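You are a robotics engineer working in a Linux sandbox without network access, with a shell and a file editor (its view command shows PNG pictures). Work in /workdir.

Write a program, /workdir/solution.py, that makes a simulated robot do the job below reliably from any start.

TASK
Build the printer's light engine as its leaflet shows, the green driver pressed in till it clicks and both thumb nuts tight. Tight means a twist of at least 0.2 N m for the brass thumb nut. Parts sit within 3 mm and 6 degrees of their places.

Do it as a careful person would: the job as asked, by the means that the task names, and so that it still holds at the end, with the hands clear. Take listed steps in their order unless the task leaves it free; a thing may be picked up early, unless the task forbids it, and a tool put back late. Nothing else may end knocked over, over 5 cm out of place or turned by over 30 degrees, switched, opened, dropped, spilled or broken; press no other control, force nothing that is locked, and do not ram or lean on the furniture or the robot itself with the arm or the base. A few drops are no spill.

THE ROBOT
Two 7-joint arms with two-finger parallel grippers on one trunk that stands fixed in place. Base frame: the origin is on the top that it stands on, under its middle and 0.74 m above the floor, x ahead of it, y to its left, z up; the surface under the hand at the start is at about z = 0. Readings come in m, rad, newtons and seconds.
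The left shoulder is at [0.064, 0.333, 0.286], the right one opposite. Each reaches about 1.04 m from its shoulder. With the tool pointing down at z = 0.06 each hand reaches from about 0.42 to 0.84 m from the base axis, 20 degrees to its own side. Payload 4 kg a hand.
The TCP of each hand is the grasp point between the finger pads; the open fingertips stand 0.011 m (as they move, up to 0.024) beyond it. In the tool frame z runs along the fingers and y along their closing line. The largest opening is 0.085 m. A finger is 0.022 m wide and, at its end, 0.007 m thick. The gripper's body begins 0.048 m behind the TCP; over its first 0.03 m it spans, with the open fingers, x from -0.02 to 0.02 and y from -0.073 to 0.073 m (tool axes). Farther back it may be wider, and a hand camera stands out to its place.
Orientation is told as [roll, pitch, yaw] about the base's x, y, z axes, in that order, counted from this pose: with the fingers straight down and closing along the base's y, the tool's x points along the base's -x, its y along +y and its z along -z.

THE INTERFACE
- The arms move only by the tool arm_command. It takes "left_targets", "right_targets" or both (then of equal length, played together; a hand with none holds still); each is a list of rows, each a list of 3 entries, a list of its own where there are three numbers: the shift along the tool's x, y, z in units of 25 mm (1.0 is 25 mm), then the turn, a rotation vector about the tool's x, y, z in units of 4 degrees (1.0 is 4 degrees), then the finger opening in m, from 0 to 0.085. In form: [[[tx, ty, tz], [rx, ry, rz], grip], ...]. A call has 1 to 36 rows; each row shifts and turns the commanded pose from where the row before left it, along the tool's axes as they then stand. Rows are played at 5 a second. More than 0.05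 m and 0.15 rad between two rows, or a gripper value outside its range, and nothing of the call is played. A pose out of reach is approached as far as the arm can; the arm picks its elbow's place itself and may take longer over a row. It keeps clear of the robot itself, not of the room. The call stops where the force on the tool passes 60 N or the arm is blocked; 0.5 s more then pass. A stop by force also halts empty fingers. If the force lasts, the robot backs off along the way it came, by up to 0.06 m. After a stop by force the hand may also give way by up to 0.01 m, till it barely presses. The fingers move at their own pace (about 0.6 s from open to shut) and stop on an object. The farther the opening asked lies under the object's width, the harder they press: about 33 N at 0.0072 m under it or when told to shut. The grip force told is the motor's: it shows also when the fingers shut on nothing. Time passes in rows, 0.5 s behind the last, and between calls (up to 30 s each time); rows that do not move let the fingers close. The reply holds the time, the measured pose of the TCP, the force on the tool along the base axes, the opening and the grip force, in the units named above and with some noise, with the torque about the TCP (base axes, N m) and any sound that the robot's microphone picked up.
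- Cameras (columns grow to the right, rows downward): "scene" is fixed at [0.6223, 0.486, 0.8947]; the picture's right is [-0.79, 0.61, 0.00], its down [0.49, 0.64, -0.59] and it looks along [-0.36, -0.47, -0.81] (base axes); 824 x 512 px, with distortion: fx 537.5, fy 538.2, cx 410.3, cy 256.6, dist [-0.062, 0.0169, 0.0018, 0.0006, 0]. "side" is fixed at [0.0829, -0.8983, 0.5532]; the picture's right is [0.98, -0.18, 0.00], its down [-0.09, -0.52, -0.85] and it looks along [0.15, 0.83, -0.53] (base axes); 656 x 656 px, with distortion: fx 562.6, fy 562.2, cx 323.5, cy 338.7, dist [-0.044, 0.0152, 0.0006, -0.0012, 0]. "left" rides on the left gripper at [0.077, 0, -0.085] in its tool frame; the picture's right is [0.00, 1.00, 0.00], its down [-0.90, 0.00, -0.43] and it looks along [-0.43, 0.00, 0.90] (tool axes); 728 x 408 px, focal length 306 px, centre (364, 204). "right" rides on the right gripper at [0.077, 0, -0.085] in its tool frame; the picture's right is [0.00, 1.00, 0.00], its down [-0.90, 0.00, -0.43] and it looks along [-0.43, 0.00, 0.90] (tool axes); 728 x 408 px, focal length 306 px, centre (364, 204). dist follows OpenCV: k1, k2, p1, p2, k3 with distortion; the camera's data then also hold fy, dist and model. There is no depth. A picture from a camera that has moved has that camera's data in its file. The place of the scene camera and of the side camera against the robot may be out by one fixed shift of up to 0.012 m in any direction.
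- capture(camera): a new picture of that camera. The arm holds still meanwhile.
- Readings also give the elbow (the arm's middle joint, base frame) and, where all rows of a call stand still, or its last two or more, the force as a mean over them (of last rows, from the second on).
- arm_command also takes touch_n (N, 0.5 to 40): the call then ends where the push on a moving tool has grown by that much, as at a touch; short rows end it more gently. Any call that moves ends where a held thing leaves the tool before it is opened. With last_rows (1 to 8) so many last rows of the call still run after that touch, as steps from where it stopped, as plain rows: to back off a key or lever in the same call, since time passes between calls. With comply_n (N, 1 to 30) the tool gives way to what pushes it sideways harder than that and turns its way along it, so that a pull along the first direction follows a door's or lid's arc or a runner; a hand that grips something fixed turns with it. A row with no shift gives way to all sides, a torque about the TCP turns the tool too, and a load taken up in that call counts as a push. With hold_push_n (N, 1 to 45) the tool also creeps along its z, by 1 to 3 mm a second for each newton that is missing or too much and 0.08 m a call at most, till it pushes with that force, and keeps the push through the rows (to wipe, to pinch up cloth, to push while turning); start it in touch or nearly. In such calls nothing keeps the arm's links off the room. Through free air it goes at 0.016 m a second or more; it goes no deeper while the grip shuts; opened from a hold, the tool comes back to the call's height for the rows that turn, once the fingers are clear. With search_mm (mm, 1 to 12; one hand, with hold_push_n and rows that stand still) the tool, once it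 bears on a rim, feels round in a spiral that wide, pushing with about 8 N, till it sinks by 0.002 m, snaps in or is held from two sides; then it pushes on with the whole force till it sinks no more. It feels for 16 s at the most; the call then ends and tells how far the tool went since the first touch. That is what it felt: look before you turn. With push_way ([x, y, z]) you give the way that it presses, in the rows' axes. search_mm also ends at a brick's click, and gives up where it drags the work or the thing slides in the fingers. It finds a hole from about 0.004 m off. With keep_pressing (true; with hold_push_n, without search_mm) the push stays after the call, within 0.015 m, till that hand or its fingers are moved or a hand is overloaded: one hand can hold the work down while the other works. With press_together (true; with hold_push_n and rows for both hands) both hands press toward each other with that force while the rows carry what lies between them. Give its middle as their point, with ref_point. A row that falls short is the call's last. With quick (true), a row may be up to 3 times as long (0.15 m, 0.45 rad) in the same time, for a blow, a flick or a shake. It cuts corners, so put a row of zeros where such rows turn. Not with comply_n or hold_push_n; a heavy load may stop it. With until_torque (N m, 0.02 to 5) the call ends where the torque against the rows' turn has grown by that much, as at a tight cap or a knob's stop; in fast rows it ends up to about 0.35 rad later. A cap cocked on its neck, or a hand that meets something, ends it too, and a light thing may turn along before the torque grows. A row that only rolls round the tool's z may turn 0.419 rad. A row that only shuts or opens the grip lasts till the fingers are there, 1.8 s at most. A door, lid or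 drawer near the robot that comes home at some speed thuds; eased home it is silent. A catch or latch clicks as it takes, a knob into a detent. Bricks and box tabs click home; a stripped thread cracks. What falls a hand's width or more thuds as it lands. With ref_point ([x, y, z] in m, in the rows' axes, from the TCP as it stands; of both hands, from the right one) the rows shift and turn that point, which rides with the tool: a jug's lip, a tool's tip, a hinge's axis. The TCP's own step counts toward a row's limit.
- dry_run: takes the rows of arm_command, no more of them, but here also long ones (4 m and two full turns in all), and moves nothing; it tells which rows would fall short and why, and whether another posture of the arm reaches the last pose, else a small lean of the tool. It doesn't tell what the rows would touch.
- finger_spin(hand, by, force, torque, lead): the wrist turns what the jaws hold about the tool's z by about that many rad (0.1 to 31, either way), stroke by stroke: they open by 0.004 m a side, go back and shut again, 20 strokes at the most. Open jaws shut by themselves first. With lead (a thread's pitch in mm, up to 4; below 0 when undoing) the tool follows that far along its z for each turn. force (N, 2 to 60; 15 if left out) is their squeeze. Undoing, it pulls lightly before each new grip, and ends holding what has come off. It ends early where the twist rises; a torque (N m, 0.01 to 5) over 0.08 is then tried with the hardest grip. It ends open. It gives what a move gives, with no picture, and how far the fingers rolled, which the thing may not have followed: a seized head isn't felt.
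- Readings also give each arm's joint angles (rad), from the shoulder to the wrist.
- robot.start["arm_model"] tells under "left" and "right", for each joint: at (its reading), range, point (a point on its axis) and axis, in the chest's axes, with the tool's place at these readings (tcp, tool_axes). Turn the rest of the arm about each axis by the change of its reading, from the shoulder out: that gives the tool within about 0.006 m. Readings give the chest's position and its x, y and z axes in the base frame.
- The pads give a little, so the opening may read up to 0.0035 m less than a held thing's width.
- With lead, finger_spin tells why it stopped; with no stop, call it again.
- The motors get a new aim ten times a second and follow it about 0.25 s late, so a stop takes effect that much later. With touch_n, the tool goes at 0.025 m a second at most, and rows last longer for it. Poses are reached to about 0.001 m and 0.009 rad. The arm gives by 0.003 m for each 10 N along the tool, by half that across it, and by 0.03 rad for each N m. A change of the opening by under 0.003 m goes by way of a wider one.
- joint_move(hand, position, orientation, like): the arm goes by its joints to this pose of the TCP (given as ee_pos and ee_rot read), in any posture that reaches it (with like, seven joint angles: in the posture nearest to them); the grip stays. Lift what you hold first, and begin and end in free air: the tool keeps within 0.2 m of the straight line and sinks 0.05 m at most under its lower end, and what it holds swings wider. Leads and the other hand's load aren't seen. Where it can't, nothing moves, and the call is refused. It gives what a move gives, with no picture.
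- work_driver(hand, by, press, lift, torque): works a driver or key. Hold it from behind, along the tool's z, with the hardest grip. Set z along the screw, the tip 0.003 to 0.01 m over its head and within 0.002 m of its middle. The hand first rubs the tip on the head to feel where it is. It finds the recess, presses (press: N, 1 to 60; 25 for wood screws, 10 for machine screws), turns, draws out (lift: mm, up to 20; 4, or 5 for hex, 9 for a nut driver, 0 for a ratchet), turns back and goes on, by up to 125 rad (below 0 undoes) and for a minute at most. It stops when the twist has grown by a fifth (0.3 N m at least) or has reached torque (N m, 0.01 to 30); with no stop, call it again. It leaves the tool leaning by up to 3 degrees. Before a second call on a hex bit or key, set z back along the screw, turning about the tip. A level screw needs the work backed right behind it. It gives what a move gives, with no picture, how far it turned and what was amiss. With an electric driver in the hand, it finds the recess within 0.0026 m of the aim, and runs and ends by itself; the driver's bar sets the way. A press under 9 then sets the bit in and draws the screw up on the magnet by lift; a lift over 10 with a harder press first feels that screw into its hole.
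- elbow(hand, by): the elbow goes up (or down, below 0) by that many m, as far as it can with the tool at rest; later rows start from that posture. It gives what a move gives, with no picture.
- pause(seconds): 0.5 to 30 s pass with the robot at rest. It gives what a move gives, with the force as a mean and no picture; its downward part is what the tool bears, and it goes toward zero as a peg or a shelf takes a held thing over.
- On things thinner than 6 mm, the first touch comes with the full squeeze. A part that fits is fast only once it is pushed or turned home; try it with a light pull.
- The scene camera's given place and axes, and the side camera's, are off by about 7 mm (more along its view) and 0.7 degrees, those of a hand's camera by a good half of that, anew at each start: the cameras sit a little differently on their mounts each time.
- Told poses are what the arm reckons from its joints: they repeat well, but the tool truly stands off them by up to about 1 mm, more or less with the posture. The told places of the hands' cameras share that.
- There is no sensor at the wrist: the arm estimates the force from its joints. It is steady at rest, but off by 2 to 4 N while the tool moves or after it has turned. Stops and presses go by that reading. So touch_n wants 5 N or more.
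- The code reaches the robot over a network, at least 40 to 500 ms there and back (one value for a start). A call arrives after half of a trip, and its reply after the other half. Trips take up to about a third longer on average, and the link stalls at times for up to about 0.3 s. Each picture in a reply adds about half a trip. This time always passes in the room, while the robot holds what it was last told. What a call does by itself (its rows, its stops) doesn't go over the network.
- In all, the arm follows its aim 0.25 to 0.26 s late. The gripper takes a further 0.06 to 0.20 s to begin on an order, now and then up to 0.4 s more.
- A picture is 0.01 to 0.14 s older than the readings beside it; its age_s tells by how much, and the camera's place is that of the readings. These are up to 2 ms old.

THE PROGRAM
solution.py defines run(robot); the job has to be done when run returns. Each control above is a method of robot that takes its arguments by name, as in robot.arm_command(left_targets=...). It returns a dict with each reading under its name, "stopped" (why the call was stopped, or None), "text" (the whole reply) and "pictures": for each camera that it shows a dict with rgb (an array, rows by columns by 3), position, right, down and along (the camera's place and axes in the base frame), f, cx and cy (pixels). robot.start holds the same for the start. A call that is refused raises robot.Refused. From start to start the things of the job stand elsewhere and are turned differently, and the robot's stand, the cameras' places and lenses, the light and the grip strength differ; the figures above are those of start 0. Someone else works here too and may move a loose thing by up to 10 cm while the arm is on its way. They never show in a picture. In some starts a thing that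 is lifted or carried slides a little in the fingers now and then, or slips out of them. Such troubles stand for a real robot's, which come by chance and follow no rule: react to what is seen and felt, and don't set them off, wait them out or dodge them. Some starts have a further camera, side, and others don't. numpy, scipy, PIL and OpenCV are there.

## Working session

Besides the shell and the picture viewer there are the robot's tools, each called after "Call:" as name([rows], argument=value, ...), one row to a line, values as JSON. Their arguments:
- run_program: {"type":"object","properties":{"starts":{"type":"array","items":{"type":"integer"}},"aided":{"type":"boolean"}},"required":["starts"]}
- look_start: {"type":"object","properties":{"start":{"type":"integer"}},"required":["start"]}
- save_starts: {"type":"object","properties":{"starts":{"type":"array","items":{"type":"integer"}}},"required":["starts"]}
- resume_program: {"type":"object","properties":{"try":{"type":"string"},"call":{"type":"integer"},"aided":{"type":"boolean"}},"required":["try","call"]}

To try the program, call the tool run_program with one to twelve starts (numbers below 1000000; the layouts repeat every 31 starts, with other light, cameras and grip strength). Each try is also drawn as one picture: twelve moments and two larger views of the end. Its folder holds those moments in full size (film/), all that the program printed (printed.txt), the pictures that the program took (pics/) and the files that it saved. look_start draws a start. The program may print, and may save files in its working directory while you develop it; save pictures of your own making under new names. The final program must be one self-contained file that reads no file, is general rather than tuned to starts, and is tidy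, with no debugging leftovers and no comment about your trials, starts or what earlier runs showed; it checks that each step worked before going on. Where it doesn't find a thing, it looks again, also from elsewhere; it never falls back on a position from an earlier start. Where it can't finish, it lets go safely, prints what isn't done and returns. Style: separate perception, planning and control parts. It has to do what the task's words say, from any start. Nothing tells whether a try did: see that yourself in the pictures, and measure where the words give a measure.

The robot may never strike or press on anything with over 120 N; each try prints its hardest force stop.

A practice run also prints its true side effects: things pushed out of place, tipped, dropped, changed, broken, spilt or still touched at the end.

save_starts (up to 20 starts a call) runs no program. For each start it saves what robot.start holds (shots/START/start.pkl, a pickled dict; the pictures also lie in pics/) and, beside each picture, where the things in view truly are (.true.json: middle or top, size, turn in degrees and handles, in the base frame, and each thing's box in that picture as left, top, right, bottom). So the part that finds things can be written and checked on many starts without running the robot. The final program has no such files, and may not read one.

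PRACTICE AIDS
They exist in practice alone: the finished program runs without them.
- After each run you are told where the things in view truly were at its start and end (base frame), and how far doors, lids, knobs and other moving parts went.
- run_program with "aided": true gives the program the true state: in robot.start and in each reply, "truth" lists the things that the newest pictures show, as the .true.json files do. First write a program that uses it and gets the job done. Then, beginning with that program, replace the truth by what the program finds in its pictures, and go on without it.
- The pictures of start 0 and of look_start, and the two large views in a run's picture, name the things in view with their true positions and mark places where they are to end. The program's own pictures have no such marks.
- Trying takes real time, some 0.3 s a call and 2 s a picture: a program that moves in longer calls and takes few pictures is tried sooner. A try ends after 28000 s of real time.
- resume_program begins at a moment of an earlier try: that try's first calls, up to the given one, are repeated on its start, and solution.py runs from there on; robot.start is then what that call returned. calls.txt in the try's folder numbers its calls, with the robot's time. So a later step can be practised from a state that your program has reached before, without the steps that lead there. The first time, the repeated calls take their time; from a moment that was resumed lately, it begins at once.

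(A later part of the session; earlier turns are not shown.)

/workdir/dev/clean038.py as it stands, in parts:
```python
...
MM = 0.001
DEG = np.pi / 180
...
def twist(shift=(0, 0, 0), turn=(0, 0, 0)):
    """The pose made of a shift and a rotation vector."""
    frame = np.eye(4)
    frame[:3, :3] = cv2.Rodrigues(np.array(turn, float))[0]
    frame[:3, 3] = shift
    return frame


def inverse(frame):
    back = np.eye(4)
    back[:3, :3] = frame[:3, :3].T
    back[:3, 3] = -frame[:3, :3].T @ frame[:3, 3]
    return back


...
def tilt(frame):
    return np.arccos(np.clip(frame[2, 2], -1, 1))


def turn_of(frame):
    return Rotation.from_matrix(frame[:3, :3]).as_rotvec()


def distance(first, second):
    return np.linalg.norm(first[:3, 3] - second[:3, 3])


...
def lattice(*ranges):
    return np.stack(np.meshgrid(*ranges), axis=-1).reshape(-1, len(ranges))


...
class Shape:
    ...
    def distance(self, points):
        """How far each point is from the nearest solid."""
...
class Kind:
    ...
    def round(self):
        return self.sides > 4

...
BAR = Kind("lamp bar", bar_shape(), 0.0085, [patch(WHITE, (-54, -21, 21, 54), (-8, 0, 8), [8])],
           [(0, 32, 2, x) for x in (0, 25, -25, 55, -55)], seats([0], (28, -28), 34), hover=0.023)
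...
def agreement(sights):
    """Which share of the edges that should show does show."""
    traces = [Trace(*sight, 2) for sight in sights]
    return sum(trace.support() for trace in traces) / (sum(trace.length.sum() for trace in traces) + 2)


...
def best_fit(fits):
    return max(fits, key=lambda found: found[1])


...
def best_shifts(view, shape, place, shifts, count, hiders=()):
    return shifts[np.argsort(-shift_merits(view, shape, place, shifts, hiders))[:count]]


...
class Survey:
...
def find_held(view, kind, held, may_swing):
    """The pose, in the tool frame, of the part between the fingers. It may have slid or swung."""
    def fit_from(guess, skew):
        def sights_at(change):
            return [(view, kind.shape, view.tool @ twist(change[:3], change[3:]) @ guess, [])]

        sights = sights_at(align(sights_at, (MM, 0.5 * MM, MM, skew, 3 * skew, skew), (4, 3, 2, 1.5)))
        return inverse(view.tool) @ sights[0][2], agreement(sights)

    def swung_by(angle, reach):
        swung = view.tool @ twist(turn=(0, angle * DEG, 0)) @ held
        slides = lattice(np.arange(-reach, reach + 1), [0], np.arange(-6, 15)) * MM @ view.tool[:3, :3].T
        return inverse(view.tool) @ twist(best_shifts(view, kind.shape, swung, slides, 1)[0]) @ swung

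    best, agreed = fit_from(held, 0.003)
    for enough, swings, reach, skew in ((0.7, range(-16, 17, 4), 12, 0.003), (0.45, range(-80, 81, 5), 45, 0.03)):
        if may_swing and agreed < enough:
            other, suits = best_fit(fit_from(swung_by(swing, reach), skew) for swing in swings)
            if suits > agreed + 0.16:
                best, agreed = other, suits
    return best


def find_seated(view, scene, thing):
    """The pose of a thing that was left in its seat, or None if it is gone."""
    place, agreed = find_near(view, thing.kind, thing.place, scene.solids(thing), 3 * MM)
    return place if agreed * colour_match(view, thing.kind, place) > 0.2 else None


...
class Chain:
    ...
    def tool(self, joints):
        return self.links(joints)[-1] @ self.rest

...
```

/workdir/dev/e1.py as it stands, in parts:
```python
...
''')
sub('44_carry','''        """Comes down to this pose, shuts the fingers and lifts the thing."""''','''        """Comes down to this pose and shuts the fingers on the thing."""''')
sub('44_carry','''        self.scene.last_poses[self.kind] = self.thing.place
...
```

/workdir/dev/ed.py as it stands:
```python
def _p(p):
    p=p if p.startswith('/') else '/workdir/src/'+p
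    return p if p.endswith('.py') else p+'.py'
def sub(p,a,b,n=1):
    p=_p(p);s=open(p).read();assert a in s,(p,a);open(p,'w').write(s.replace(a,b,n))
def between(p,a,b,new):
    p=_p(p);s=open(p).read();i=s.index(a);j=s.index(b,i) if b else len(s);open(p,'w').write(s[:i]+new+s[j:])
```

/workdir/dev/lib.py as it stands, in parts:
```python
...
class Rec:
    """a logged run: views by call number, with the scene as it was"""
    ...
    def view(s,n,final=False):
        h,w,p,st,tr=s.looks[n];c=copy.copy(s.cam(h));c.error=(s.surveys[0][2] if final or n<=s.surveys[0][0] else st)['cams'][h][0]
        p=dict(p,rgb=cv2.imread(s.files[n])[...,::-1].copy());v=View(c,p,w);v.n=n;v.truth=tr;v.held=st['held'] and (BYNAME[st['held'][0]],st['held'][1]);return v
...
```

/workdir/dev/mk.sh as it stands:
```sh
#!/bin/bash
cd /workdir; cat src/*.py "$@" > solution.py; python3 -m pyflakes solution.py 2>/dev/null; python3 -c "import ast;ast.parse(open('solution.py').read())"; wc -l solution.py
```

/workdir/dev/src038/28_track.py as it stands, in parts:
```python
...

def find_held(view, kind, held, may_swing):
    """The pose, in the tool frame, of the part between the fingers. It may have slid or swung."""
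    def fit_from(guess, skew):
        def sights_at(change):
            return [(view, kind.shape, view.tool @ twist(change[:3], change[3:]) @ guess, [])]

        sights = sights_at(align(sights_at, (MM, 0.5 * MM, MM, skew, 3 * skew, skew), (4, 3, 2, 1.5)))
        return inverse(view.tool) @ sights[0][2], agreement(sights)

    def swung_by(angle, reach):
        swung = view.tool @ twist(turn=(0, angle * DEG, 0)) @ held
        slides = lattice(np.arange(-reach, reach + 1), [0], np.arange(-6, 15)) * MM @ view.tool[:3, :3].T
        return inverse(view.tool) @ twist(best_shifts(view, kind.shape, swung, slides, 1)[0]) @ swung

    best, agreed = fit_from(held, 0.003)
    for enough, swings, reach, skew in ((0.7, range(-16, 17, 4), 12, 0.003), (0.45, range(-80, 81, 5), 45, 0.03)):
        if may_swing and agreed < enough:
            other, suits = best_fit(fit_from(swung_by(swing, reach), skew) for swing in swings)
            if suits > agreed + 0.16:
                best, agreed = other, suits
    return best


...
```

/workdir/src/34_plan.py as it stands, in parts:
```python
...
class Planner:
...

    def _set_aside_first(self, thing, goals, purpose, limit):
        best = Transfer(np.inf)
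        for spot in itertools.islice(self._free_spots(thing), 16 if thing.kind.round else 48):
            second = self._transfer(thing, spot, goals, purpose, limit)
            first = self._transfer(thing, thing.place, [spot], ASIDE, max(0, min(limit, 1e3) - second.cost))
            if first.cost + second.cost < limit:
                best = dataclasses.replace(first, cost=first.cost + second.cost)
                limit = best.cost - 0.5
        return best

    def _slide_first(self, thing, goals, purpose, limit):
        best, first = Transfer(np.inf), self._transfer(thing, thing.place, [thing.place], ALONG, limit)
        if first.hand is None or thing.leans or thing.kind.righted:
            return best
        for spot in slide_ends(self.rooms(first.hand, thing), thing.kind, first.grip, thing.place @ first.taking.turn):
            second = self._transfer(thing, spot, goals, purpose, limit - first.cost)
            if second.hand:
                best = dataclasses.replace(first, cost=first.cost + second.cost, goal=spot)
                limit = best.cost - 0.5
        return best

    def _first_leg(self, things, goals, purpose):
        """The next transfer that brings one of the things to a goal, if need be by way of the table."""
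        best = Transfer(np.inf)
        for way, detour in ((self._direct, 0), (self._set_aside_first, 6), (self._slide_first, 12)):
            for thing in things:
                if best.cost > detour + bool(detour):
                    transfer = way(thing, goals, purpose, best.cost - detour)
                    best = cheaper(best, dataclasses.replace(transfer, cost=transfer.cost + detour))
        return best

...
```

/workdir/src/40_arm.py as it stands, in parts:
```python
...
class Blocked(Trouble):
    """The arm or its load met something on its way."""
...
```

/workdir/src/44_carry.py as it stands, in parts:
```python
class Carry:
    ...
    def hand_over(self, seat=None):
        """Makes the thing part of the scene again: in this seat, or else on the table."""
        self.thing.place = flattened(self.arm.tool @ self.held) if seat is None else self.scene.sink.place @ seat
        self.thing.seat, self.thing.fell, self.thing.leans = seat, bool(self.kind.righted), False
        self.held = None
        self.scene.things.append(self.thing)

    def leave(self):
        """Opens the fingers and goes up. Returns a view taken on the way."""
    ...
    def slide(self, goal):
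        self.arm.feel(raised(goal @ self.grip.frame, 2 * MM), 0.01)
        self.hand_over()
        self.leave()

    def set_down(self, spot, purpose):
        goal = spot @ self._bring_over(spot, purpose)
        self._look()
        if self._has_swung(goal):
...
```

```bash
cd /workdir/dev; cat > e2.py <<'EOF'
from ed import *
between('28_track','''    def swung_by(angle, reach):''','''def find_seated''','''    def turned_by(turn, reach, across):
        turned = view.tool @ twist(turn=turn) @ held
        slides = lattice(np.arange(-reach, reach + 1), np.arange(-across, across + 1), np.arange(-6, 15)) * MM
        shift = best_shifts(view, kind.shape, turned, slides @ view.tool[:3, :3].T, 1)[0]
        return inverse(view.tool) @ twist(shift) @ turned

    swing, askew = np.array([0, DEG, 0]), held[:3, 2] * DEG * (not kind.round)
    best, agreed = fit_from(held, 0.003)
    for enough, turns, reach, across, skew in ((0.7, np.outer(range(-16, 17, 4), swing), 12, 0, 0.003),
                                               (0.45, np.outer(range(-18, 19, 4), askew), 12, 3, 0.03),
                                               (0.45, np.outer(range(-80, 81, 5), swing), 45, 0, 0.03)):
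        if may_swing and agreed < enough and turns.any():
            other, suits = best_fit(fit_from(turned_by(turn, reach, across), skew) for turn in turns)
            if suits > agreed + 0.16:
                best, agreed = other, suits
    return best


''')
sub('28_track','It may have slid or swung."""','It may have slid or swung, or sit askew."""')
EOF
python3 e2.py; sed -n '/^class Rec/,$p' lib.py | head -40; cat > t9.py <<'EOF'
from lib import *
for r,n in (('039_start60',40),('039_start61',56),('039_start29',None),('038_start53',None),('038_start61',None)):
    R=Rec(r)
    for m in ([n] if n else [k for k in R.looks][:45]):
        v=R.view(m)
        if not v.held or v.held[0] is not BAR: continue
        k,h=v.held; a0=agreement([(v,k.shape,v.tool@h,[])]); t=time.time();f=find_held(v,k,h,True);a=agreement([(v,k.shape,v.tool@f,[])])
        d=inverse(h)@f
        if a0<.5:print(r,m,'%.2f -> %.2f'%(a0,a),(d[:3,3]/MM).round(1),(turn_of(d)/DEG).round(1),'%.1fs'%(time.time()-t))
EOF
python3 t9.py
```

```text
class Rec:
    """a logged run: views by call number, with the scene as it was"""
    def __init__(s,run):
        s.dir='/workdir/runs/'+run;s.looks={};s.surveys=[];f=open(s.dir+'/rec.pkl','rb')
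        while True:
            try:r=pickle.load(f)
            except EOFError:break
            if r[0]=='start':s.start=r[1]
            elif r[0]=='look':s.looks[r[1]]=r[2:]
            else:s.surveys.append(r[1:])
        s.files=dict(zip(s.looks,sorted((f for f in glob.glob(s.dir+'/pics/*.png') if '/000_' not in f),key=lambda f:int(os.path.basename(f).split('_')[0]))))
    @functools.lru_cache(4)
    def cam(s,h):return Camera(s.start,h)
    def view(s,n,final=False):
        h,w,p,st,tr=s.looks[n];c=copy.copy(s.cam(h));c.error=(s.surveys[0][2] if final or n<=s.surveys[0][0] else st)['cams'][h][0]
        p=dict(p,rgb=cv2.imread(s.files[n])[...,::-1].copy());v=View(c,p,w);v.n=n;v.truth=tr;v.held=st['held'] and (BYNAME[st['held'][0]],st['held'][1]);return v
    def scene(s,n,settle=True):
        sc=Scene(s.start);sc.things=[Thing(BYNAME[k],P,S) for k,P,S in s.looks[n][3]['things']]
        sc.terrain.height=([x for x in s.surveys if x[0]<=n] or s.surveys[:1])[-1][1].copy()
        if settle:sc.settle()
        return sc
039_start60 40 0.09 -> 0.49 [-2.1 -0.5  0. ] [-1.   0.2  9.8] 0.6s
039_start61 56 0.11 -> 0.44 [-0.8 -0.9 -2.2] [-0.9  0.3 13.9] 1.4s
039_start29 50 0.11 -> 0.79 [-1.5 -1.8 -2. ] [ 1.7  0.7 10.9] 0.5s
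039_start29 53 0.34 -> 0.34 [-0.  -0.  -0.2] [ 0.   0.2 -0.1] 1.2s
038_start53 38 0.48 -> 0.72 [ 0.3 -0.1  0.8] [ 0.   0.3 -0. ] 0.0s
038_start53 64 0.12 -> 0.49 [-30.6   0.3 -22. ] [ 0.4 40.7  0.1] 1.6s
038_start53 68 0.28 -> 0.65 [14.1 -7.5  0.3] [ 1.9 -0.2 -9.9] 0.5s
038_start61 121 0.08 -> 0.78 [-1.4 -6.5 -4.3] [ 1.3 -0.6 10.5] 0.6s
038_start61 125 0.39 -> 0.39 [ 0.1 -0.1  0.1] [-0.  -0.2  0.1] 1.6s
```

```bash
cd /workdir/dev; sed -i 's/askew), 12, 3, 0.03)/askew), 12, 6, 0.03)/' ../src/28_track.py; python3 t9.py; grep -n "toward\|!!!!!\|find_held" ../runs/038_start53/log.txt | sed -n 1,16p | cut -c1-150
```

```text
039_start60 40 0.09 -> 0.49 [-2.1 -0.5  0. ] [-1.   0.2  9.8] 0.7s
039_start61 56 0.11 -> 0.44 [-0.8 -0.9 -2.2] [-0.9  0.3 13.9] 1.4s
039_start29 50 0.11 -> 0.79 [-1.5 -1.8 -2. ] [ 1.7  0.7 10.9] 0.7s
039_start29 53 0.34 -> 0.34 [-0.  -0.  -0.2] [ 0.   0.2 -0.1] 1.3s
038_start53 38 0.48 -> 0.72 [ 0.3 -0.1  0.8] [ 0.   0.3 -0. ] 0.0s
038_start53 64 0.12 -> 0.49 [-30.6   0.3 -22. ] [ 0.4 40.7  0.1] 1.6s
038_start53 68 0.28 -> 0.65 [14.1 -7.5  0.3] [ 1.9 -0.2 -9.9] 0.7s
038_start61 121 0.08 -> 0.78 [-1.4 -6.5 -4.3] [ 1.3 -0.6 10.5] 0.9s
038_start61 125 0.39 -> 0.39 [ 0.1 -0.1  0.1] [-0.  -0.2  0.1] 1.6s
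31:    toward ===== lamp bar right cost 4.1 lean -12 w32 op43 seat from [141.9 119.7   0.    0.    0.  144.9] (1.3s)
44:    find_held [-0.6 -0.1 -0.7  0.   0.3  0. ] a0.72 TRUE d[ 0.6  0.7 -0.8] yaw0 tilt0 (0.0s)
48:    find_held [-0.7 -0.1 -0.6 -0.   0.3  0.1] a0.75 TRUE d[ 0.1 -0.2 -0.5] yaw0 tilt0 (0.0s)
52:    find_held [-0.7 -0.1 -0.6 -0.   0.2  0. ] a0.77 TRUE d[ 0.6 -0.3 -0.8] yaw-0 tilt0 (0.0s)
56:    find_held [-0.7 -0.1 -0.5 -0.   0.2  0. ] a0.77 TRUE d[ 0.5 -0.4  0.1] yaw0 tilt1 (0.0s)
60:    find_held [-0.7 -0.1 -0.6 -0.1  0.2  0. ] a0.76 TRUE d[ 0.   0.1 -0.1] yaw-0 tilt1 (0.0s)
64:    find_held [-0.6 -0.1 -0.7 -0.1 -0.   0. ] a0.78 TRUE d[-0.4  0.  -0.8] yaw-0 tilt0 (0.0s)
68:    find_held [-0.6 -0.1 -0.3 -0.1 -0.5  0.1] a0.79 TRUE d[ 0.9 -0.2  0.1] yaw1 tilt0 (0.0s)
76:    toward ===== lamp bar right cost 23.6 lean -24 w32 op53 spot from [150.6 284.6   0.    0.    0.   79.2] (4.8s)
88:    find_held [ 6.1  0.   4.  -0.4 40.7  0.1] a0.49 TRUE d[-1.2 26.4 14.7] yaw-5 tilt9 (0.7s)
93:    find_held [-1.   0.3 18.4 -2.8 40.3  0.3] a0.58 TRUE d[-13.7  -6.   24.7] yaw-7 tilt9 (0.7s)
100:    toward ===== lamp bar left cost 1.2 lean 0 w32 op43 seat from [ 300. -220.    0.   -0.   -0. -135.] (0.0s)
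110:    toward ===== lamp bar left cost 0.7 lean 0 w32 op43 seat from [ 302.3 -212.     0.    -0.    -0.  -139.1] (0.0s)
122:    find_held [ 0.   0.   0.9 -0.  -0.2  0.1] a0.71 TRUE d[ 0.7 -1.2  0.6] yaw0 tilt0 (0.0s)
126:    find_held [-0.1 -0.1  0.6 -0.   0.6 -0.1] a0.80 TRUE d[ 0.8 -0.7  0.3] yaw-1 tilt0 (0.0s)
130:    find_held [-0.3 -0.1  0.6 -0.   1.   0. ] a0.75 TRUE d[ 0.9 -1.3 -0.2] yaw0 tilt1 (0.0s)
```

```bash
cd /workdir/dev; cat > e3.py <<'EOF'
from ed import *
between('28_track','''    def turned_by(turn, reach, across):''','''def find_seated''','''    def turned_by(swing, yaw, reach):
        turned = view.tool @ twist(turn=(0, swing, 0)) @ twist(turn=yaw * held[:3, 2]) @ held
        slides = lattice(np.arange(-reach, reach + 1), np.arange(-4, 5) if yaw else [0], np.arange(-6, 15)) * MM
        shift = best_shifts(view, kind.shape, turned, slides @ view.tool[:3, :3].T, 1)[0]
        return inverse(view.tool) @ twist(shift) @ turned

    best, agreed = fit_from(held, 0.003)
    for enough, swings, yaws, reach, skew in (
            (0.7, range(-16, 17, 4), [0], 12, 0.003),
            (0.45, range(-12, 13, 6), [0] if kind.round else range(-15, 16, 5), 12, 0.03),
            (0.4, range(-80, 81, 5), [0], 45, 0.03)):
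        if may_swing and agreed < enough:
            other, suits = best_fit(fit_from(turned_by(*turn, reach), skew) for turn in lattice(swings, yaws) * DEG)
            if suits > agreed + 0.16:
                best, agreed = other, suits
    return best


''')
sub('28_track','(0.4, range(-80','(0.45, range(-80')
EOF
python3 e3.py; python3 t9.py
cat > t10.py <<'EOF'
from lib import *
import re
src=open('/workdir/dev/src038/28_track.py').read();src=src[src.index('def find_held'):src.index('def find_seated')].replace('def find_held','def old_held');exec(src)
for d in sorted(glob.glob('/workdir/runs/0[23]*/log.txt')):
    r=d.split('/')[3]
    if r[:3] not in('024','030','038','035'):continue
    L=open(d).read().split('\n');ns=[]
    for a,b in zip(L,L[1:]):
        m=re.match(r'\s+find_held \[(.*)\] a([\d.]+)',b)
        if m and 'look' in a:
            x=np.array(m[1].split(),float)
            if float(m[2])<.45 or abs(x[4])>17:ns.append((int(a.split()[0]),b[b.index('TRUE'):b.index('(')] if 'TRUE' in b else ''))
    if not ns:continue
    R=Rec(r)
    for n,tr in ns[:8]:
        v=R.view(n)
        if not v.held:continue
        k,h=v.held;f=find_held(v,k,h,True);g=old_held(v,k,h,True);A=lambda f:agreement([(v,k.shape,v.tool@f,[])])
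        if not np.allclose(f,g):print(r,n,k.name,'old %.2f tilt %.0f new %.2f tilt %.0f'%(A(g),tilt(v.tool@g)/DEG,A(f),tilt(v.tool@f)/DEG),tr,flush=True)
EOF
time python3 t10.py
```

```text
039_start60 40 0.09 -> 0.61 [-2.8 -1.2 -5.8] [-1.1  5.3  9.2] 1.5s
039_start61 56 0.11 -> 0.58 [-2.6 -1.8 -9.1] [-2.   4.9 13.4] 1.4s
039_start29 50 0.11 -> 0.79 [-1.5 -1.8 -2. ] [ 1.7  0.7 10.9] 1.4s
039_start29 53 0.34 -> 0.34 [-0.  -0.  -0.2] [ 0.   0.2 -0.1] 1.8s
038_start53 38 0.48 -> 0.72 [ 0.3 -0.1  0.8] [ 0.   0.3 -0. ] 0.0s
038_start53 64 0.12 -> 0.43 [ 4.  -3.5 -7.8] [-0.6 11.8 -5.3] 2.4s
038_start53 68 0.28 -> 0.65 [14.1 -7.5  0.3] [ 1.9 -0.2 -9.9] 1.7s
038_start61 121 0.08 -> 0.78 [-1.4 -6.5 -4.3] [ 1.3 -0.6 10.5] 1.7s
038_start61 125 0.39 -> 0.39 [ 0.1 -0.1  0.1] [-0.  -0.2  0.1] 2.4s
035_start29 50 lamp bar old 0.37 tilt 70 new 0.55 tilt 6 TRUE d[11.8 13.  -8.9] yaw13 tilt4 
035_start29 98 lamp bar old 0.33 tilt 76 new 0.49 tilt 7 TRUE d[ 39.8 -49.4  15.3] yaw-14 tilt14 
035_start29 102 lamp bar old 0.37 tilt 76 new 0.58 tilt 75 TRUE d[ 32.5 -54.8  16. ] yaw-14 tilt13 
035_start30 66 lamp bar old 0.35 tilt 55 new 0.55 tilt 13 TRUE d[ 8.  16.1 15.6] yaw8 tilt15 
038_start53 64 lamp bar old 0.49 tilt 41 new 0.43 tilt 12 TRUE d[-1.2 26.4 14.7] yaw-5 tilt9 
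038_start53 68 lamp bar old 0.58 tilt 40 new 0.65 tilt 40 TRUE d[-13.7  -6.   24.7] yaw-7 tilt9 
038_start60 115 lamp bar old 0.71 tilt 143 new 0.59 tilt 74 TRUE d[ 58.9 -63.7 -16.2] yaw-13 tilt60 
038_start60 349 lamp bar old 0.79 tilt 75 new 0.58 tilt 75 TRUE d[19.5 -3.9  3.9] yaw-5 tilt59 
038_start61 121 lamp bar old 0.36 tilt 56 new 0.78 tilt 2 TRUE d[ 9.2 18.6 24.7] yaw9 tilt3 
real	0m50.467s
user	0m49.401s
sys	0m1.068s
```

```bash
cd /workdir/dev; cat > e4.py <<'EOF'
from ed import *
sub('34_plan','if best.cost > detour + bool(detour):','if best.cost > detour:')
sub('34_plan','''        if first.hand is None or thing.leans or thing.kind.righted:''','''        if first.hand is None or thing.leans:''')
sub('34_plan','''    def _set_aside_first(self, thing, goals, purpose, limit):
''','''    def _set_aside_first(self, thing, goals, purpose, limit):
        """Carries the thing to a spot from which it can go on to a goal. The cost is that of both legs."""
''')
sub('34_plan','''    def _slide_first(self, thing, goals, purpose, limit):
''','''    def _slide_first(self, thing, goals, purpose, limit):
        """Slides the thing to a spot from which it can go on to a goal. The cost is that of both legs."""
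''')
sub('44_carry','''        self.hand_over()
        self.leave()

    def set_down''','''        self.hand_over()
        self.leave()
        if distance(self.thing.place, goal) > 0.02:
            raise Blocked(f"the {self.kind.name} didn't slide all the way")

    def set_down''')
EOF
python3 e4.py; (python3 p4.py > p4.out 2>&1; python3 p2.py > p2.out 2>&1 &) > /dev/null 2>&1 &
cd /workdir; cat src/24_find.py src/26_scene.py src/28_track.py
```

```text
def edge_field(image, blur):
    """Each pixel's edge as a vector, up to 1 long, at twice the angle of its normal."""
    logs = np.log(cv2.GaussianBlur(image, (0, 0), blur) + 20)
    right, down = cv2.Sobel(logs, -1, 1, 0) / 8, cv2.Sobel(logs, -1, 0, 1) / 8
    field = doubled(np.stack([right, down], axis=-1)).mean(axis=2)
    return field / (np.linalg.norm(field, axis=2, keepdims=True) + 0.03 ** 2)


def doubled(vectors):
    x, y = vectors[..., 0], vectors[..., 1]
    return np.stack([x * x - y * y, 2 * x * y], axis=-1)


def shift_merits(view, shape, place, shifts, hiders):
    """How well each shift, in the base frame, brings the shape's edges onto the picture's."""
    trace = Trace(view, shape, place, hiders, 1)
    points = apply(inverse(view.pose), apply(place, trace.points[::2]) + shifts[:, None])
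    pixels = np.clip(np.round(view.pixels(points)).astype(int), 0, view.size - 1)
    return (view.edges[pixels[..., 1], pixels[..., 0]] * doubled(trace.across[::2])).sum(axis=(1, 2))


def best_shifts(view, shape, place, shifts, count, hiders=()):
    return shifts[np.argsort(-shift_merits(view, shape, place, shifts, hiders))[:count]]


def best_guesses(views, kind, places, shifts, hiders):
    """Those few of the poses that, with the best of the shifts, bring the edges best onto the pictures'."""
    found = []
    for place in places:
        merits = sum(shift_merits(view, kind.shape, place, shifts, hiders) for view in views)
        shifted = twist(shifts[merits.argmax()]) @ place
        found.append((shifted, merits.max() * colour_match(views[0], kind, shifted, hiders)))
    return [shifted for shifted, _ in sorted(found, key=lambda one: -one[1])[:3]]


def best_turns(view, kind, place, hiders):
    steps, yaws = np.linspace(-9 * MM, 9 * MM, 13), np.arange(0, 360 / kind.sides - 10, 12) * DEG
    return best_guesses([view], kind, [place @ pose(yaw=yaw) for yaw in yaws], lattice(steps, steps, [0]), hiders)


def best_leans(views, kind, place, hiders):
    """A few poses near this one, leaning any way, and nearer to the first camera or farther from it."""
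    middle = place @ pose(z=kind.middle)
    steps, ray = np.linspace(-7.5 * MM, 7.5 * MM, 11), unit(middle[:3, 3] - views[0].pose[:3, 3])
    shifts = lattice(steps, steps, 2 * steps) @ [(1, 0, 0), (0, 1, 0), ray]
    angles = np.clip(6 * MM / np.abs(kind.shape.points[:, 1::-1]).max(axis=0), 0.1, 0.3)
    places = [middle @ twist(turn=lean) @ pose(z=-kind.middle)
              for lean in lattice(*np.outer(angles, range(-2, 3)), [0])]
    return best_guesses(views, kind, places, shifts, hiders)


def find_pads(view):
    """Sets the camera's place on the hand by where the open fingers show in its picture."""
    fits = [fit([view], PADS, twist(shift) @ view.tool, [MM, MM, MM, 0, 0, 0])
            for shift in best_shifts(view, PADS, view.tool, lattice(*[np.arange(-13, 14) * MM] * 3), 8)]
    seeming, _ = best_fit(fits)
    view.camera.error = inverse(MOUNT) @ inverse(seeming) @ view.pose


def colour_match(view, kind, place, hiders=()):
    """From 0 to 1: how well the colour at this place suits the kind, as far as it shows."""
    misfit, eye = 0, (inverse(place) @ view.pose)[:3, 3]
    hiders = view.in_the_way(hiders, kind.shape, place)
    for one in kind.patches:
        spots = apply(place, one.spots)
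        spots = spots[view.shows(view.beside_fingers, spots) & ((eye - one.spots) @ one.facing > 0)]
        for shape, where in hiders:
            spots = spots[~shape.hides(apply(inverse(where), spots), (inverse(where) @ view.pose)[:3, 3], 2 * MM)]
        if len(spots) >= 3:
            colours = view.sample(view.pixels(apply(inverse(view.pose), spots))[None])[0]
            seen = np.median(shade(colours), axis=0) - view.table_shade
            misfit += (((seen - np.clip(seen, *one.colour)) / (0.2, 0.06, 0.06)) ** 2).sum()
    return np.exp(-misfit)


@functools.lru_cache(maxsize=None)
def top_patterns(kind):
    """The cell size, and for each turn the edge field of the kind's top face."""
    shape = kind.shape
    cell = 1.5 * MM if shape.radius < 0.07 else 2.5 * MM
    top = (shape.points[:, 2] > kind.top - 1.2 * MM) & (np.abs(shape.tangents[:, 2]) < 0.5)
    half = int(np.linalg.norm(shape.points[top, :2], axis=1).max() / cell) + 2
    patterns = []
    for yaw in np.linspace(0, np.pi, 1 if kind.round else int(1.2 * half), endpoint=False):
        pattern = np.zeros((2 * half + 1, 2 * half + 1, 2), np.float32)
        cells = np.round(apply(pose(yaw=yaw), shape.points[top])[:, :2] / cell).astype(int) + half
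        normals = apply(pose(yaw=yaw + np.pi / 2), shape.tangents[top])
        np.add.at(pattern, tuple(cells.T), doubled(normals[:, 1::-1]) / top.sum())
        patterns.append((yaw, pattern))
    return cell, half, patterns


def likely_places(view, kind, low, high, count, hiders, level=0):
    """Poses between the two corners at which the picture shows something like the kind's top."""
    cell, half, patterns = top_patterns(kind)
    grid = np.moveaxis(np.indices(np.int32((high - low) / cell) + 2 * half + 1), 0, -1)
    grid = np.dstack([low + (grid - half) * cell, np.full(grid.shape[:2], level + kind.top)])
    field = edge_field(view.sample(view.pixels(apply(inverse(view.pose), grid))), 0.8)
    field *= view.shows(view.beside_fingers, grid)[..., None]
    merit, turn = -1, 0
    for yaw, pattern in patterns:
        match = cv2.matchTemplate(field, pattern, cv2.TM_CCORR)
        merit, turn = np.maximum(merit, match), np.where(match > merit, yaw, turn)
    peaks = np.argwhere((merit == ndimage.maximum_filter(merit, 7)) & (merit > 0.12))
    peaks = sorted(map(tuple, peaks), key=merit.__getitem__, reverse=True)[:40 * count]
    ends = (0, np.pi) if kind.sides == 1 else (0,)
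    places = [pose(*(low + np.multiply(peak, cell)), level, turn[peak] + end) for peak in peaks for end in ends]
    suited = (place for place in places if colour_match(view, kind, place, hiders) > 0.3)
    return itertools.islice(suited, count * len(ends))


def on_table(kind, spread=3 * MM):
    """How far the pose of a thing that stands on the table may be off."""
    return [spread, spread, 0.3 * MM, 0, 0, 0 if kind.round else spread / 0.05]


class Sighting:
    """Something in one picture that may be a thing of this kind, standing on the table."""

    def __init__(self, view, kind, guess, hiders):
        self.view, self.kind = view, kind
        fits = [fit([view], kind.shape, start, on_table(kind), hiders)
                for start in (best_turns(view, kind, guess, hiders) if kind.righted else [guess])]
        place, suited = best_fit((place, agreed * colour_match(view, kind, place, hiders)) for place, agreed in fits)
        trace = Trace(view, kind.shape, place, hiders, 1)
        self.sureness = kind.trust * suited * min(trace.share / 0.7, 1)
        self.explained = (suited - 0.25) * trace.length.sum()
        self.top = inverse(view.pose) @ raised(place, kind.top)
        self.place = self.place_if((0, 0, 0))

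    def place_if(self, turn):
        """Where it stands if the camera is turned about the fingers by this much."""
        camera = self.view.tool @ twist(turn=turn) @ MOUNT @ self.view.camera.error
        top = camera @ self.top
        ray = top[:3, 3] - camera[:3, 3]
        x, y, _ = camera[:3, 3] + ray * (self.kind.top - camera[2, 3]) / ray[2]
        return pose(x, y, 0, heading(top))


def sightings_in(view, kind, low, high, hiders=()):
    """What the picture shows of this kind between the two corners, the surest first."""
    guesses = likely_places(view, kind, low, high, len(kind.seats) + 4, hiders)
    kept = []
    for sighting in sorted((Sighting(view, kind, guess, hiders) for guess in guesses),
                           key=lambda sighting: -sighting.sureness):
        if sighting.sureness > 0.3 and not overlaps(kind, sighting.place,
                                                    [(kind.shape, other.place) for other in kept]):
            kept.append(sighting)
    return kept


def overlaps(kind, place, solids):
    """Whether, seen from above, a thing there would reach into the bounds of one of the solids."""
    points = apply(place, kind.shape.points * 0.7)
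    for shape, where in solids:
        reach = np.abs(shape.points[shape.points[:, 2] < 0.02, :2]).max(axis=0)
        if (np.abs(apply(inverse(where), points)[:, :2]) < reach).all(axis=1).any():
            return True
    return False


def aim_cameras(cameras, groups):
    """Turns the cameras about the fingers so that the sightings in each group fall together."""
    def scatter(turns):
        turn = dict(zip(cameras, turns.reshape(-1, 3)))
        places = [np.array([one.place_if(turn[one.view.camera])[:2, 3] for one in group]) for group in groups]
        return np.concatenate([turns / 0.01] + [(xy - xy.mean(axis=0)).ravel() / (0.7 * MM) for xy in places])

    turns = least_squares(scatter, np.zeros(3 * len(cameras)), loss="soft_l1", x_scale=0.01).x
    for camera, turn in zip(cameras, turns.reshape(-1, 3)):
        camera.error = inverse(MOUNT) @ twist(turn=turn) @ MOUNT @ camera.error


@dataclasses.dataclass(eq=False)
class Thing:
    kind: Kind
    place: np.ndarray
    seat: np.ndarray = None    # its pose on the heat sink, once it sits there
    fell: bool = False         # whether it may lie another way up than it seems to
    leans: bool = False        # whether it lies on or against other things

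    def move_to(self, found):
        """Takes over a pose that a picture shows, but stays the same way round."""
        self.leans = self.leans and distance(found, self.place) < 0.012
        turn = 0 if self.kind.round else wrap(heading(found) - heading(self.place), 2 * np.pi / self.kind.sides)
        self.place = found if self.leans else pose(*found[:2, 3], 0, heading(self.place) + turn)


class Scene:
    """The things of the job, where they were last seen, and the terrain round them."""

    def __init__(self, start):
        free = [(x, y, 0) for x in (-0.2, 0.1) for y in (-0.395, 0.395)]
        free += [picture["position"] for picture in start["pictures"].values()]
        free += [start[hand + point] for hand in HANDS for point in ("_ee_pos", "_elbow")]
        self.terrain = Terrain(free)
        self.things = []
        self.vacant = []        # things that weren't where they had seemed to be
        self.last_poses = {}    # by kind: the last known pose of one that has gone missing
        self.slips = {}         # and, if it slipped, how far the hand had come by then

    @property
    def sink(self):
        return self.of(SINK)[0]

    @property
    def seated(self):
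        return [thing for thing in self.things if thing.seat is not None]

    def of(self, kind):
        return [thing for thing in self.things if thing.kind.part is kind]

    def loose(self, kind):
        return [thing for thing in self.of(kind) if thing.seat is None]

    def in_seat(self, kind, seat):
        return next((thing for thing in self.seated
                     if thing.kind is kind and distance(thing.seat, seat) < 0.01), None)

    def lacking(self, kind):
        return max(len(kind.seats), 1) - len(self.of(kind))

    def solids(self, *left_out):
        """The shapes and poses of the known things and of the robot's feet."""
        return [(thing.kind.shape, thing.place) for thing in self.things if thing not in left_out] + ROBOT_FEET

    def gap(self, points):
        """How near the points come to the known things."""
        return clearance(self.solids(), points).min()

    def could_bear(self, thing):
        """Whether a new thing would touch known ones, without being one of them, or inside them or the table."""
        points = apply(thing.place, thing.kind.shape.points)
        return (points[:, 2].min() > -5 * MM and -7 * MM < self.gap(points) < 0.015
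                and self.gap(apply(thing.place, [(0, 0, thing.kind.middle)])) > MM
                and all(distance(thing.place, other.place) > 0.018 for other in self.of(thing.kind.part)))

    def times_disproved(self, thing):
        return sum(gone.kind is thing.kind and distance(gone.place, thing.place) < 0.01 for gone in self.vacant)

    def settle(self):
        self.terrain.settle(self.solids())

    def lose(self, thing):
        self.things.remove(thing)
        self.vacant.append(thing)
        if not (thing.fell or thing.leans):
            self.last_poses[thing.kind] = thing.place
        self.settle()

    def landing_spots(self, kind):
        """Where a missing part may have come down, the likeliest first."""
        if kind not in self.last_poses:
            return []
        start, end = self.last_poses[kind][:2, 3], self.slips.get(kind, self.last_poses[kind])[:2, 3]
        spots = [sink.place[:2, 3] for sink in self.of(SINK)]
        for spot in np.linspace(end, start, 8):
            if all(np.linalg.norm(spot - other) > 0.12 for other in spots):
                spots.append(spot)
        return sorted(spots, key=lambda spot: np.linalg.norm(spot - end))

    def take_in(self, thing):
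        """Adds a thing that has been found.

        Where its looks don't tell which end is its top, it has tipped away from where it stood.
        """
        before = self.last_poses.get(thing.kind.righted)
        if before is not None and not thing.kind.round:
            shift = (inverse(before) @ thing.place)[1, 3]
            thing.place = max((thing.place @ turn for turn in turns_round(thing.kind.sides)),
                              key=lambda place: shift * (inverse(before) @ place)[1, 0])
        self.things.append(thing)
        if thing.kind is SINK:
            self.move_sink(thing.place)

    def move_sink(self, place):
        self.sink.place = place
        for thing in self.things:
            if thing.seat is not None:
                thing.place = place @ thing.seat


class Survey:
    """Gathers the things that the scene lacks from pictures taken high over the table."""

    def __init__(self, scene, after_mishap=False):
        self.scene, self.after_mishap = scene, after_mishap
        self.kinds = sorted(filter(scene.lacking, (SINK,) + STEPS), key=lambda kind: -kind.shape.radius)
        self.sought = self.kinds + [kind for kind in FALLEN if after_mishap and kind.part in self.kinds]
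        self.views, self.sightings = [], []

    def add(self, view):
        terrain = self.scene.terrain
        terrain.add(view)
        self.scene.settle()
        cells = terrain.ground[view.overlooks(terrain.ground) & view.shows(view.table, terrain.ground), :2]
        if len(cells) > 80:
            self.views.append(view)
            for kind in self.sought:
                self.sightings += sightings_in(view, kind, cells.min(axis=0), cells.max(axis=0), self.scene.solids())

    def add_till_sure(self, views):
        for view in views:
            self.add(view)
            if self.is_sure():
                return True
        return False

    def calibrate(self, open_views):
        """Finds how the cameras sit, given a view of each with its fingers fully open."""
        self._aim([view.camera for view in open_views])
        for view in open_views:
            find_pads(view)
        self._aim([view.camera for view in open_views])

    def _aim(self, cameras):
        aim_cameras(cameras, [group for _, group in self.groups(0.02)])
        for sighting in self.sightings:
            sighting.place = sighting.place_if((0, 0, 0))

    def groups(self, within=0.006):
        """The things found, each with its sightings."""
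        found, solids = [], self.scene.solids(*self.scene.seated)
        for kind in self.kinds:
            alike = [one for one in self.sightings if one.kind.part is kind]
            groups = [sorted((other for other in alike
                              if other.kind is one.kind and distance(other.place, one.place) < within),
                             key=lambda other: -other.sureness) for one in alike]
            wanted = len(found) + self.scene.lacking(kind)
            for group in sorted(groups, key=self.weight, reverse=True):
                thing = Thing(group[0].kind, group[0].place, fell=self.after_mishap)
                if (len(found) < wanted and self.weight(group) > 0.06
                        and not overlaps(thing.kind, thing.place, solids)
                        and self.scene.terrain.surrounds(thing.kind.shape, thing.place)):
                    found.append((thing, group))
                    solids.append((thing.kind.shape, thing.place))
        return found

    def is_sure(self):
        """Whether all that is lacking has been seen well."""
        sure = [group for _, group in self.groups() if self.weight(group) > 0.15]
        return len(sure) == sum(map(self.scene.lacking, self.kinds))

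    def conclude(self):
        for thing, _ in self.groups():
            self.scene.take_in(thing)
        self.scene.settle()

    def weight(self, group):
        """The evidence of these sightings, less that of the pictures that lack one."""
        middle = raised(group[0].place, group[0].kind.top)[:3, 3]
        missed = {view for view in self.views if view.overlooks(middle)} - {one.view for one in group}
        evidence = sum(one.sureness ** 4 for one in group) - 0.035 * len(missed)
        before = self.scene.last_poses.get(group[0].kind.part)
        far = before is not None and distance(before, group[0].place) > 0.5
        return evidence / (1 + far + 2 * self.scene.times_disproved(group[0]))


def find_near(view, kind, place, hiders, within):
    """The best pose for an upright thing that may be a little off, and how well it suits the picture."""
    steps = np.linspace(-within, within, 13)
    shifts = best_shifts(view, kind.shape, place, lattice(steps, steps, [0]), 2, hiders)
    return best_fit(fit([view], kind.shape, twist(shift) @ place, on_table(kind, within / 2), hiders)
                    for shift in [(0, 0, 0), *shifts])


def find_again(view, scene, thing, load=()):
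    """Where a thing stands on the table now, or None. Someone may have moved it."""
    kind, others = thing.kind, scene.solids(thing)
    hiders = others + list(load)
    place, agreed = find_near(view, kind, thing.place, hiders, 6 * MM)
    sureness = agreed * (1 if kind is SINK else max(colour_match(view, kind, place, hiders), 0.7))
    if sureness < 0.7:
        loose = scene.solids(thing, *scene.seated)
        for other in sightings_in(view, kind, place[:2, 3] - 0.12, place[:2, 3] + 0.12, hiders):
            if (other.sureness > sureness + 0.1 and not overlaps(kind, other.place, loose)
                    and scene.terrain.surrounds(kind.shape, other.place)):
                place, sureness = other.place, other.sureness
    return place if sureness > 0.3 else None


def way_up(view, scene, thing):
    """The sighting that best explains a close view of a thing that has fallen."""
    return max((Sighting(view, kind, thing.place, scene.solids(thing)) for kind in ways_up(thing.kind.part)),
               key=lambda sighting: sighting.explained * (1.1 if sighting.kind is thing.kind else 1))


def leaning_guesses(view, scene, kind, spot):
    """Rough poses near a spot at which something like this kind may lie on or against known things."""
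    for level in (0.01, 0.035, 0.06):
        places = likely_places(view, kind, spot - 0.15, spot + 0.15, 10, scene.solids(), level)
        beside = [place for place in places
                  if 2 * MM < scene.gap(apply(place, [(0, 0, kind.middle)])) < kind.shape.radius]
        for place in beside[:4]:
            yield best_turns(view, kind, place, scene.solids())[0] if kind.righted else place


def unrolled(kind, place):
    """The pose of a round part that lies on its side, rolled so that its y axis is level."""
    roll = np.arctan2(-place[2, 1], place[2, 2]) if kind.part.round and not kind.round else 0
    return place @ twist((0, 0, kind.middle), (roll, 0, 0)) @ pose(z=-kind.middle)


def find_leaning(views, scene, part, spot):
    """The part as it lies on or against other things near this spot, or None."""
    solids, best = scene.solids(), (None, 0.33)
    for first, kind in itertools.product(views[:2], [kind for kind in ways_up(part) if kind.trust == 1]):
        ordered = sorted(views, key=lambda view: view is not first)
        spread = [5 * MM] * 3 + [0.15, 0.15, 0 if kind.round else 0.15]
        for guess in leaning_guesses(first, scene, kind, spot):
            place, agreed = best_fit(fit(views, kind.shape, start, spread, solids, (6, 4, 3, 2, 1.5))
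                                     for start in best_leans(ordered, kind, guess, solids))
            thing = Thing(kind, unrolled(kind, place), leans=True)
            colour = np.mean([colour_match(view, kind, place, solids) for view in views])
            share = np.mean([Trace(view, kind.shape, place, solids, 1).share for view in views])
            doubt = 1 + 0.2 * tilt(place) ** 2 + 0.3 * scene.times_disproved(thing)
            if scene.could_bear(thing):
                best = best_fit([best, (thing, agreed * colour * min(share / 0.8, 1) / doubt)])
    return best[0]


def find_held(view, kind, held, may_swing):
    """The pose, in the tool frame, of the part between the fingers. It may have slid or swung, or sit askew."""
    def fit_from(guess, skew):
        def sights_at(change):
            return [(view, kind.shape, view.tool @ twist(change[:3], change[3:]) @ guess, [])]

        sights = sights_at(align(sights_at, (MM, 0.5 * MM, MM, skew, 3 * skew, skew), (4, 3, 2, 1.5)))
        return inverse(view.tool) @ sights[0][2], agreement(sights)

    def turned_by(swing, yaw, reach):
        turned = view.tool @ twist(turn=(0, swing, 0)) @ twist(turn=yaw * held[:3, 2]) @ held
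        slides = lattice(np.arange(-reach, reach + 1), np.arange(-4, 5) if yaw else [0], np.arange(-6, 15)) * MM
        shift = best_shifts(view, kind.shape, turned, slides @ view.tool[:3, :3].T, 1)[0]
        return inverse(view.tool) @ twist(shift) @ turned

    best, agreed = fit_from(held, 0.003)
    for enough, swings, yaws, reach, skew in (
            (0.7, range(-16, 17, 4), [0], 12, 0.003),
            (0.45, range(-12, 13, 6), [0] if kind.round else range(-15, 16, 5), 12, 0.03),
            (0.45, range(-80, 81, 5), [0], 45, 0.03)):
        if may_swing and agreed < enough:
            other, suits = best_fit(fit_from(turned_by(*turn, reach), skew) for turn in lattice(swings, yaws) * DEG)
            if suits > agreed + 0.16:
                best, agreed = other, suits
    return best


def find_seated(view, scene, thing):
    """The pose of a thing that was left in its seat, or None if it is gone."""
    place, agreed = find_near(view, thing.kind, thing.place, scene.solids(thing), 3 * MM)
    return place if agreed * colour_match(view, thing.kind, place) > 0.2 else None


def is_seated(view, scene, thing, goal):
    """Whether the picture shows the thing at its goal."""
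    spread = [2 * MM] * 3 + [0.03, 0.03, 0 if thing.kind.round else 0.03]
    place, agreed = fit([view], thing.kind.shape, goal, spread, scene.solids(thing))
    seen, wanted = (apply(frame, (0, 0, thing.kind.top)) - view.pose[:3, 3] for frame in (place, goal))
    aside = np.linalg.norm(np.cross(seen, unit(wanted)))
    return agreed > 0.35 and aside < 3 * MM and angle_between(place, goal) < 6 * DEG
```

```bash
cd /workdir; dev/mk.sh; awk 'length>120' solution.py | wc -l; cp solution.py dev/clean040.py; rm -rf dev/src040; cp -r src dev/src040; sleep 420; cat dev/p4.out | cut -c1-160 | tail -25
```

```text
2365 solution.py
0
472 7  bar [125. 530.  89.] [0.026 0.086 0.09 ] 0s l4/-12
473 8 lder [624. 373. 165.] [0.04  0.03  0.444] 1s l2/12
471 6 lens [ 211. -419.   23.] [0.087 0.01  0.113] 3s l26/-12
475 10 fan [577. 509. 112.] [0.021 0.06  0.486] 0s l2
474 9 lens [155. 332. 177.] [0.028 0.16  0.033] 4s r18/-24
476 11 iver [ 12. -80.  33.] [0.017 0.07  0.017] 3s l8/-12
477 12 hood [ 352. -239.  153.] [0.022 0.106 0.167] 0s r0
478 13  nut [ 172. -600.   22.] [0.028 0.17  0.231] 1s r1
479 14 lens [ 641. -202.   42.] [0.216 0.03  0.533] 2s r6/-24
481 16 lder [665. 365. 114.] [0.155 0.01  0.519] 1s l4/12
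482 17 lens [306.  20. 110.] [0.021 0.2   0.236] 1s r0
483 18 fan [ 252. -413.  168.] [0.021 0.2   0.13 ] 0s l4/12
480 15  bar [252. 622. 166.] [0.023 0.05  0.269] 7s l10/24
485 20 hood [626. 398.  80.] [0.024 0.02  0.453] 0s l1
484 19 iver [ 695. -361.   78.] [0.102 0.028 0.575] 4s Sr11/-24 r1/12
486 21  nut [542. 535.  31.] [0.022 0.15  0.462] 1s l2
487 22 lens [245. 443.   6.] [0.028 0.09  0.155] 0s l3/12
489 24 lder [ 631. -437.  158.] [0.024 0.02  0.46 ] 6s r8/12
490 25 lens [ 143. -161.  145.] [0.019 0.171 0.127] 0s l1
488 23  bar [697. 166.  87.] [0.138 0.02  0.583] 7s KKl53/34
492 27 iver [164. -42.  10.] [0.02  0.132 0.097] 0s r2
493 28 hood [   4. -772.  105.] [0.079 0.01  0.294] 0s r0
494 29  nut [ 461. -137.   92.] [0.021 0.05  0.384] 1s r3
491 26 fan [170. 331.  18.] [0.02  0.143 0.03 ] 6s Sl14/-34 l2
495 30 lens [ 98. -13.  38.] [0.028 0.16  0.037] 4s r7/-24
```

```bash
cd /workdir; wc -l dev/p4.out; grep "FAIL\|LOOP\|X\|KK\| D" dev/p4.out | cut -c1-120; cat dev/p4.py | head -20
```

```text
496 dev/p4.out
65 3 lder [  5. 225.  11.] [0.027 0.01  0.027] 10s DKr41 r3/12
92 30 iver [985. 356. 159.] [0.227 0.01  0.852] 2s SKKl63/44 l1/12
113 20 lder [ 442. -262.  146.] [0.028 0.094 0.278] 12s Dr19/24 r2
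141 17 hood [ 975. -174.   71.] [0.062 0.01  0.799] 7s SKKr66/44 l1
177 22 lder [  28. -253.   20.] [0.017 0.041 0.017] 10s Dl26/-34 l2
247 30 lens [ 112. -393.  112.] [0.019 0.014 0.019] 3s FAIL
277 29 hood [935. 247. 100.] [0.083 0.03  0.762] 2s KKl59/34
361 20 lder [131. 432.   6.] [0.029 0.091 0.029] 9s Dl22/-24 l2
384 12  bar [ 257. -248.  104.] [0.019 0.255 0.147] 9s KKl51/24
401 29 lder [838. 297.  97.] [0.158 0.02  0.704] 9s KKl36/24
440 6  bar [141. 248.   1.] [0.02 0.14 0.02] 6s Dr18/24 r1
456 22  bar [ 10. 469. 162.] [0.055 0.02  0.055] 7s DKl41/-46 l1
488 23  bar [697. 166.  87.] [0.138 0.02  0.583] 7s KKl53/34
from p2 import *
def make(i):
    rng=np.random.default_rng(i);s=i%31;sc,rooms=layout(s);kind=[BAR,HOLDER,LENS,FAN,DRIVER,HOOD,NUT,LENS][i%8];t=sc.of(kind)[-1]
    for o in sc.things:sc.terrain.height[(o.kind.shape.distance(apply(inverse(o.place),sc.terrain.ground+(0,0,.005)))<.03).reshape(sc.terrain.CELLS)]=0
    sc.settle()
    for _ in range(3000):
        P=pose(*(sc.sink.place[:2,3]+rng.uniform(-.45,.45,2)),0,rng.uniform(0,np.pi));g=apply(P,kind.shape.points[::3]*(1,1,0))+(0,0,.004)
        if P[0,3]<0 or sc.terrain.height_at(g).max()>0:continue
        a,b,c=clearance(sc.solids(t),g).min(),sc.terrain.distance(g).min(),clearance(ROBOT_FEET,g).min()
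        if min(a,b+.01)>.016 and min(a+.01,b,c)<.04 and not overlaps(kind,P,sc.solids(t)) and not any(overlaps(o.kind,o.place,[(kind.shape,P)]) for o in sc.things if o is not t):break
    t.place=P
    for k in STEPS[:STEPS.index(kind)+1]:
        for th,se in zip(sc.of(k),k.seats):
            if th is not t:th.seat=se;th.place=sc.sink.place@se
    sc.settle();return s,sc,rooms,kind,t,(a,b,c)
def one(i):
    s,sc,rooms,kind,t,gaps=make(i);log=[];t0=time.time();P=t.place
    bring(sc,rooms,kind,kind.seats[-1],log,state())
    print(i,s,kind.name[-4:],six(P)[[0,1,5]].round(),np.round(gaps,3),'%.0fs'%(time.time()-t0),*log,flush=True)
if __name__=='__main__':
```

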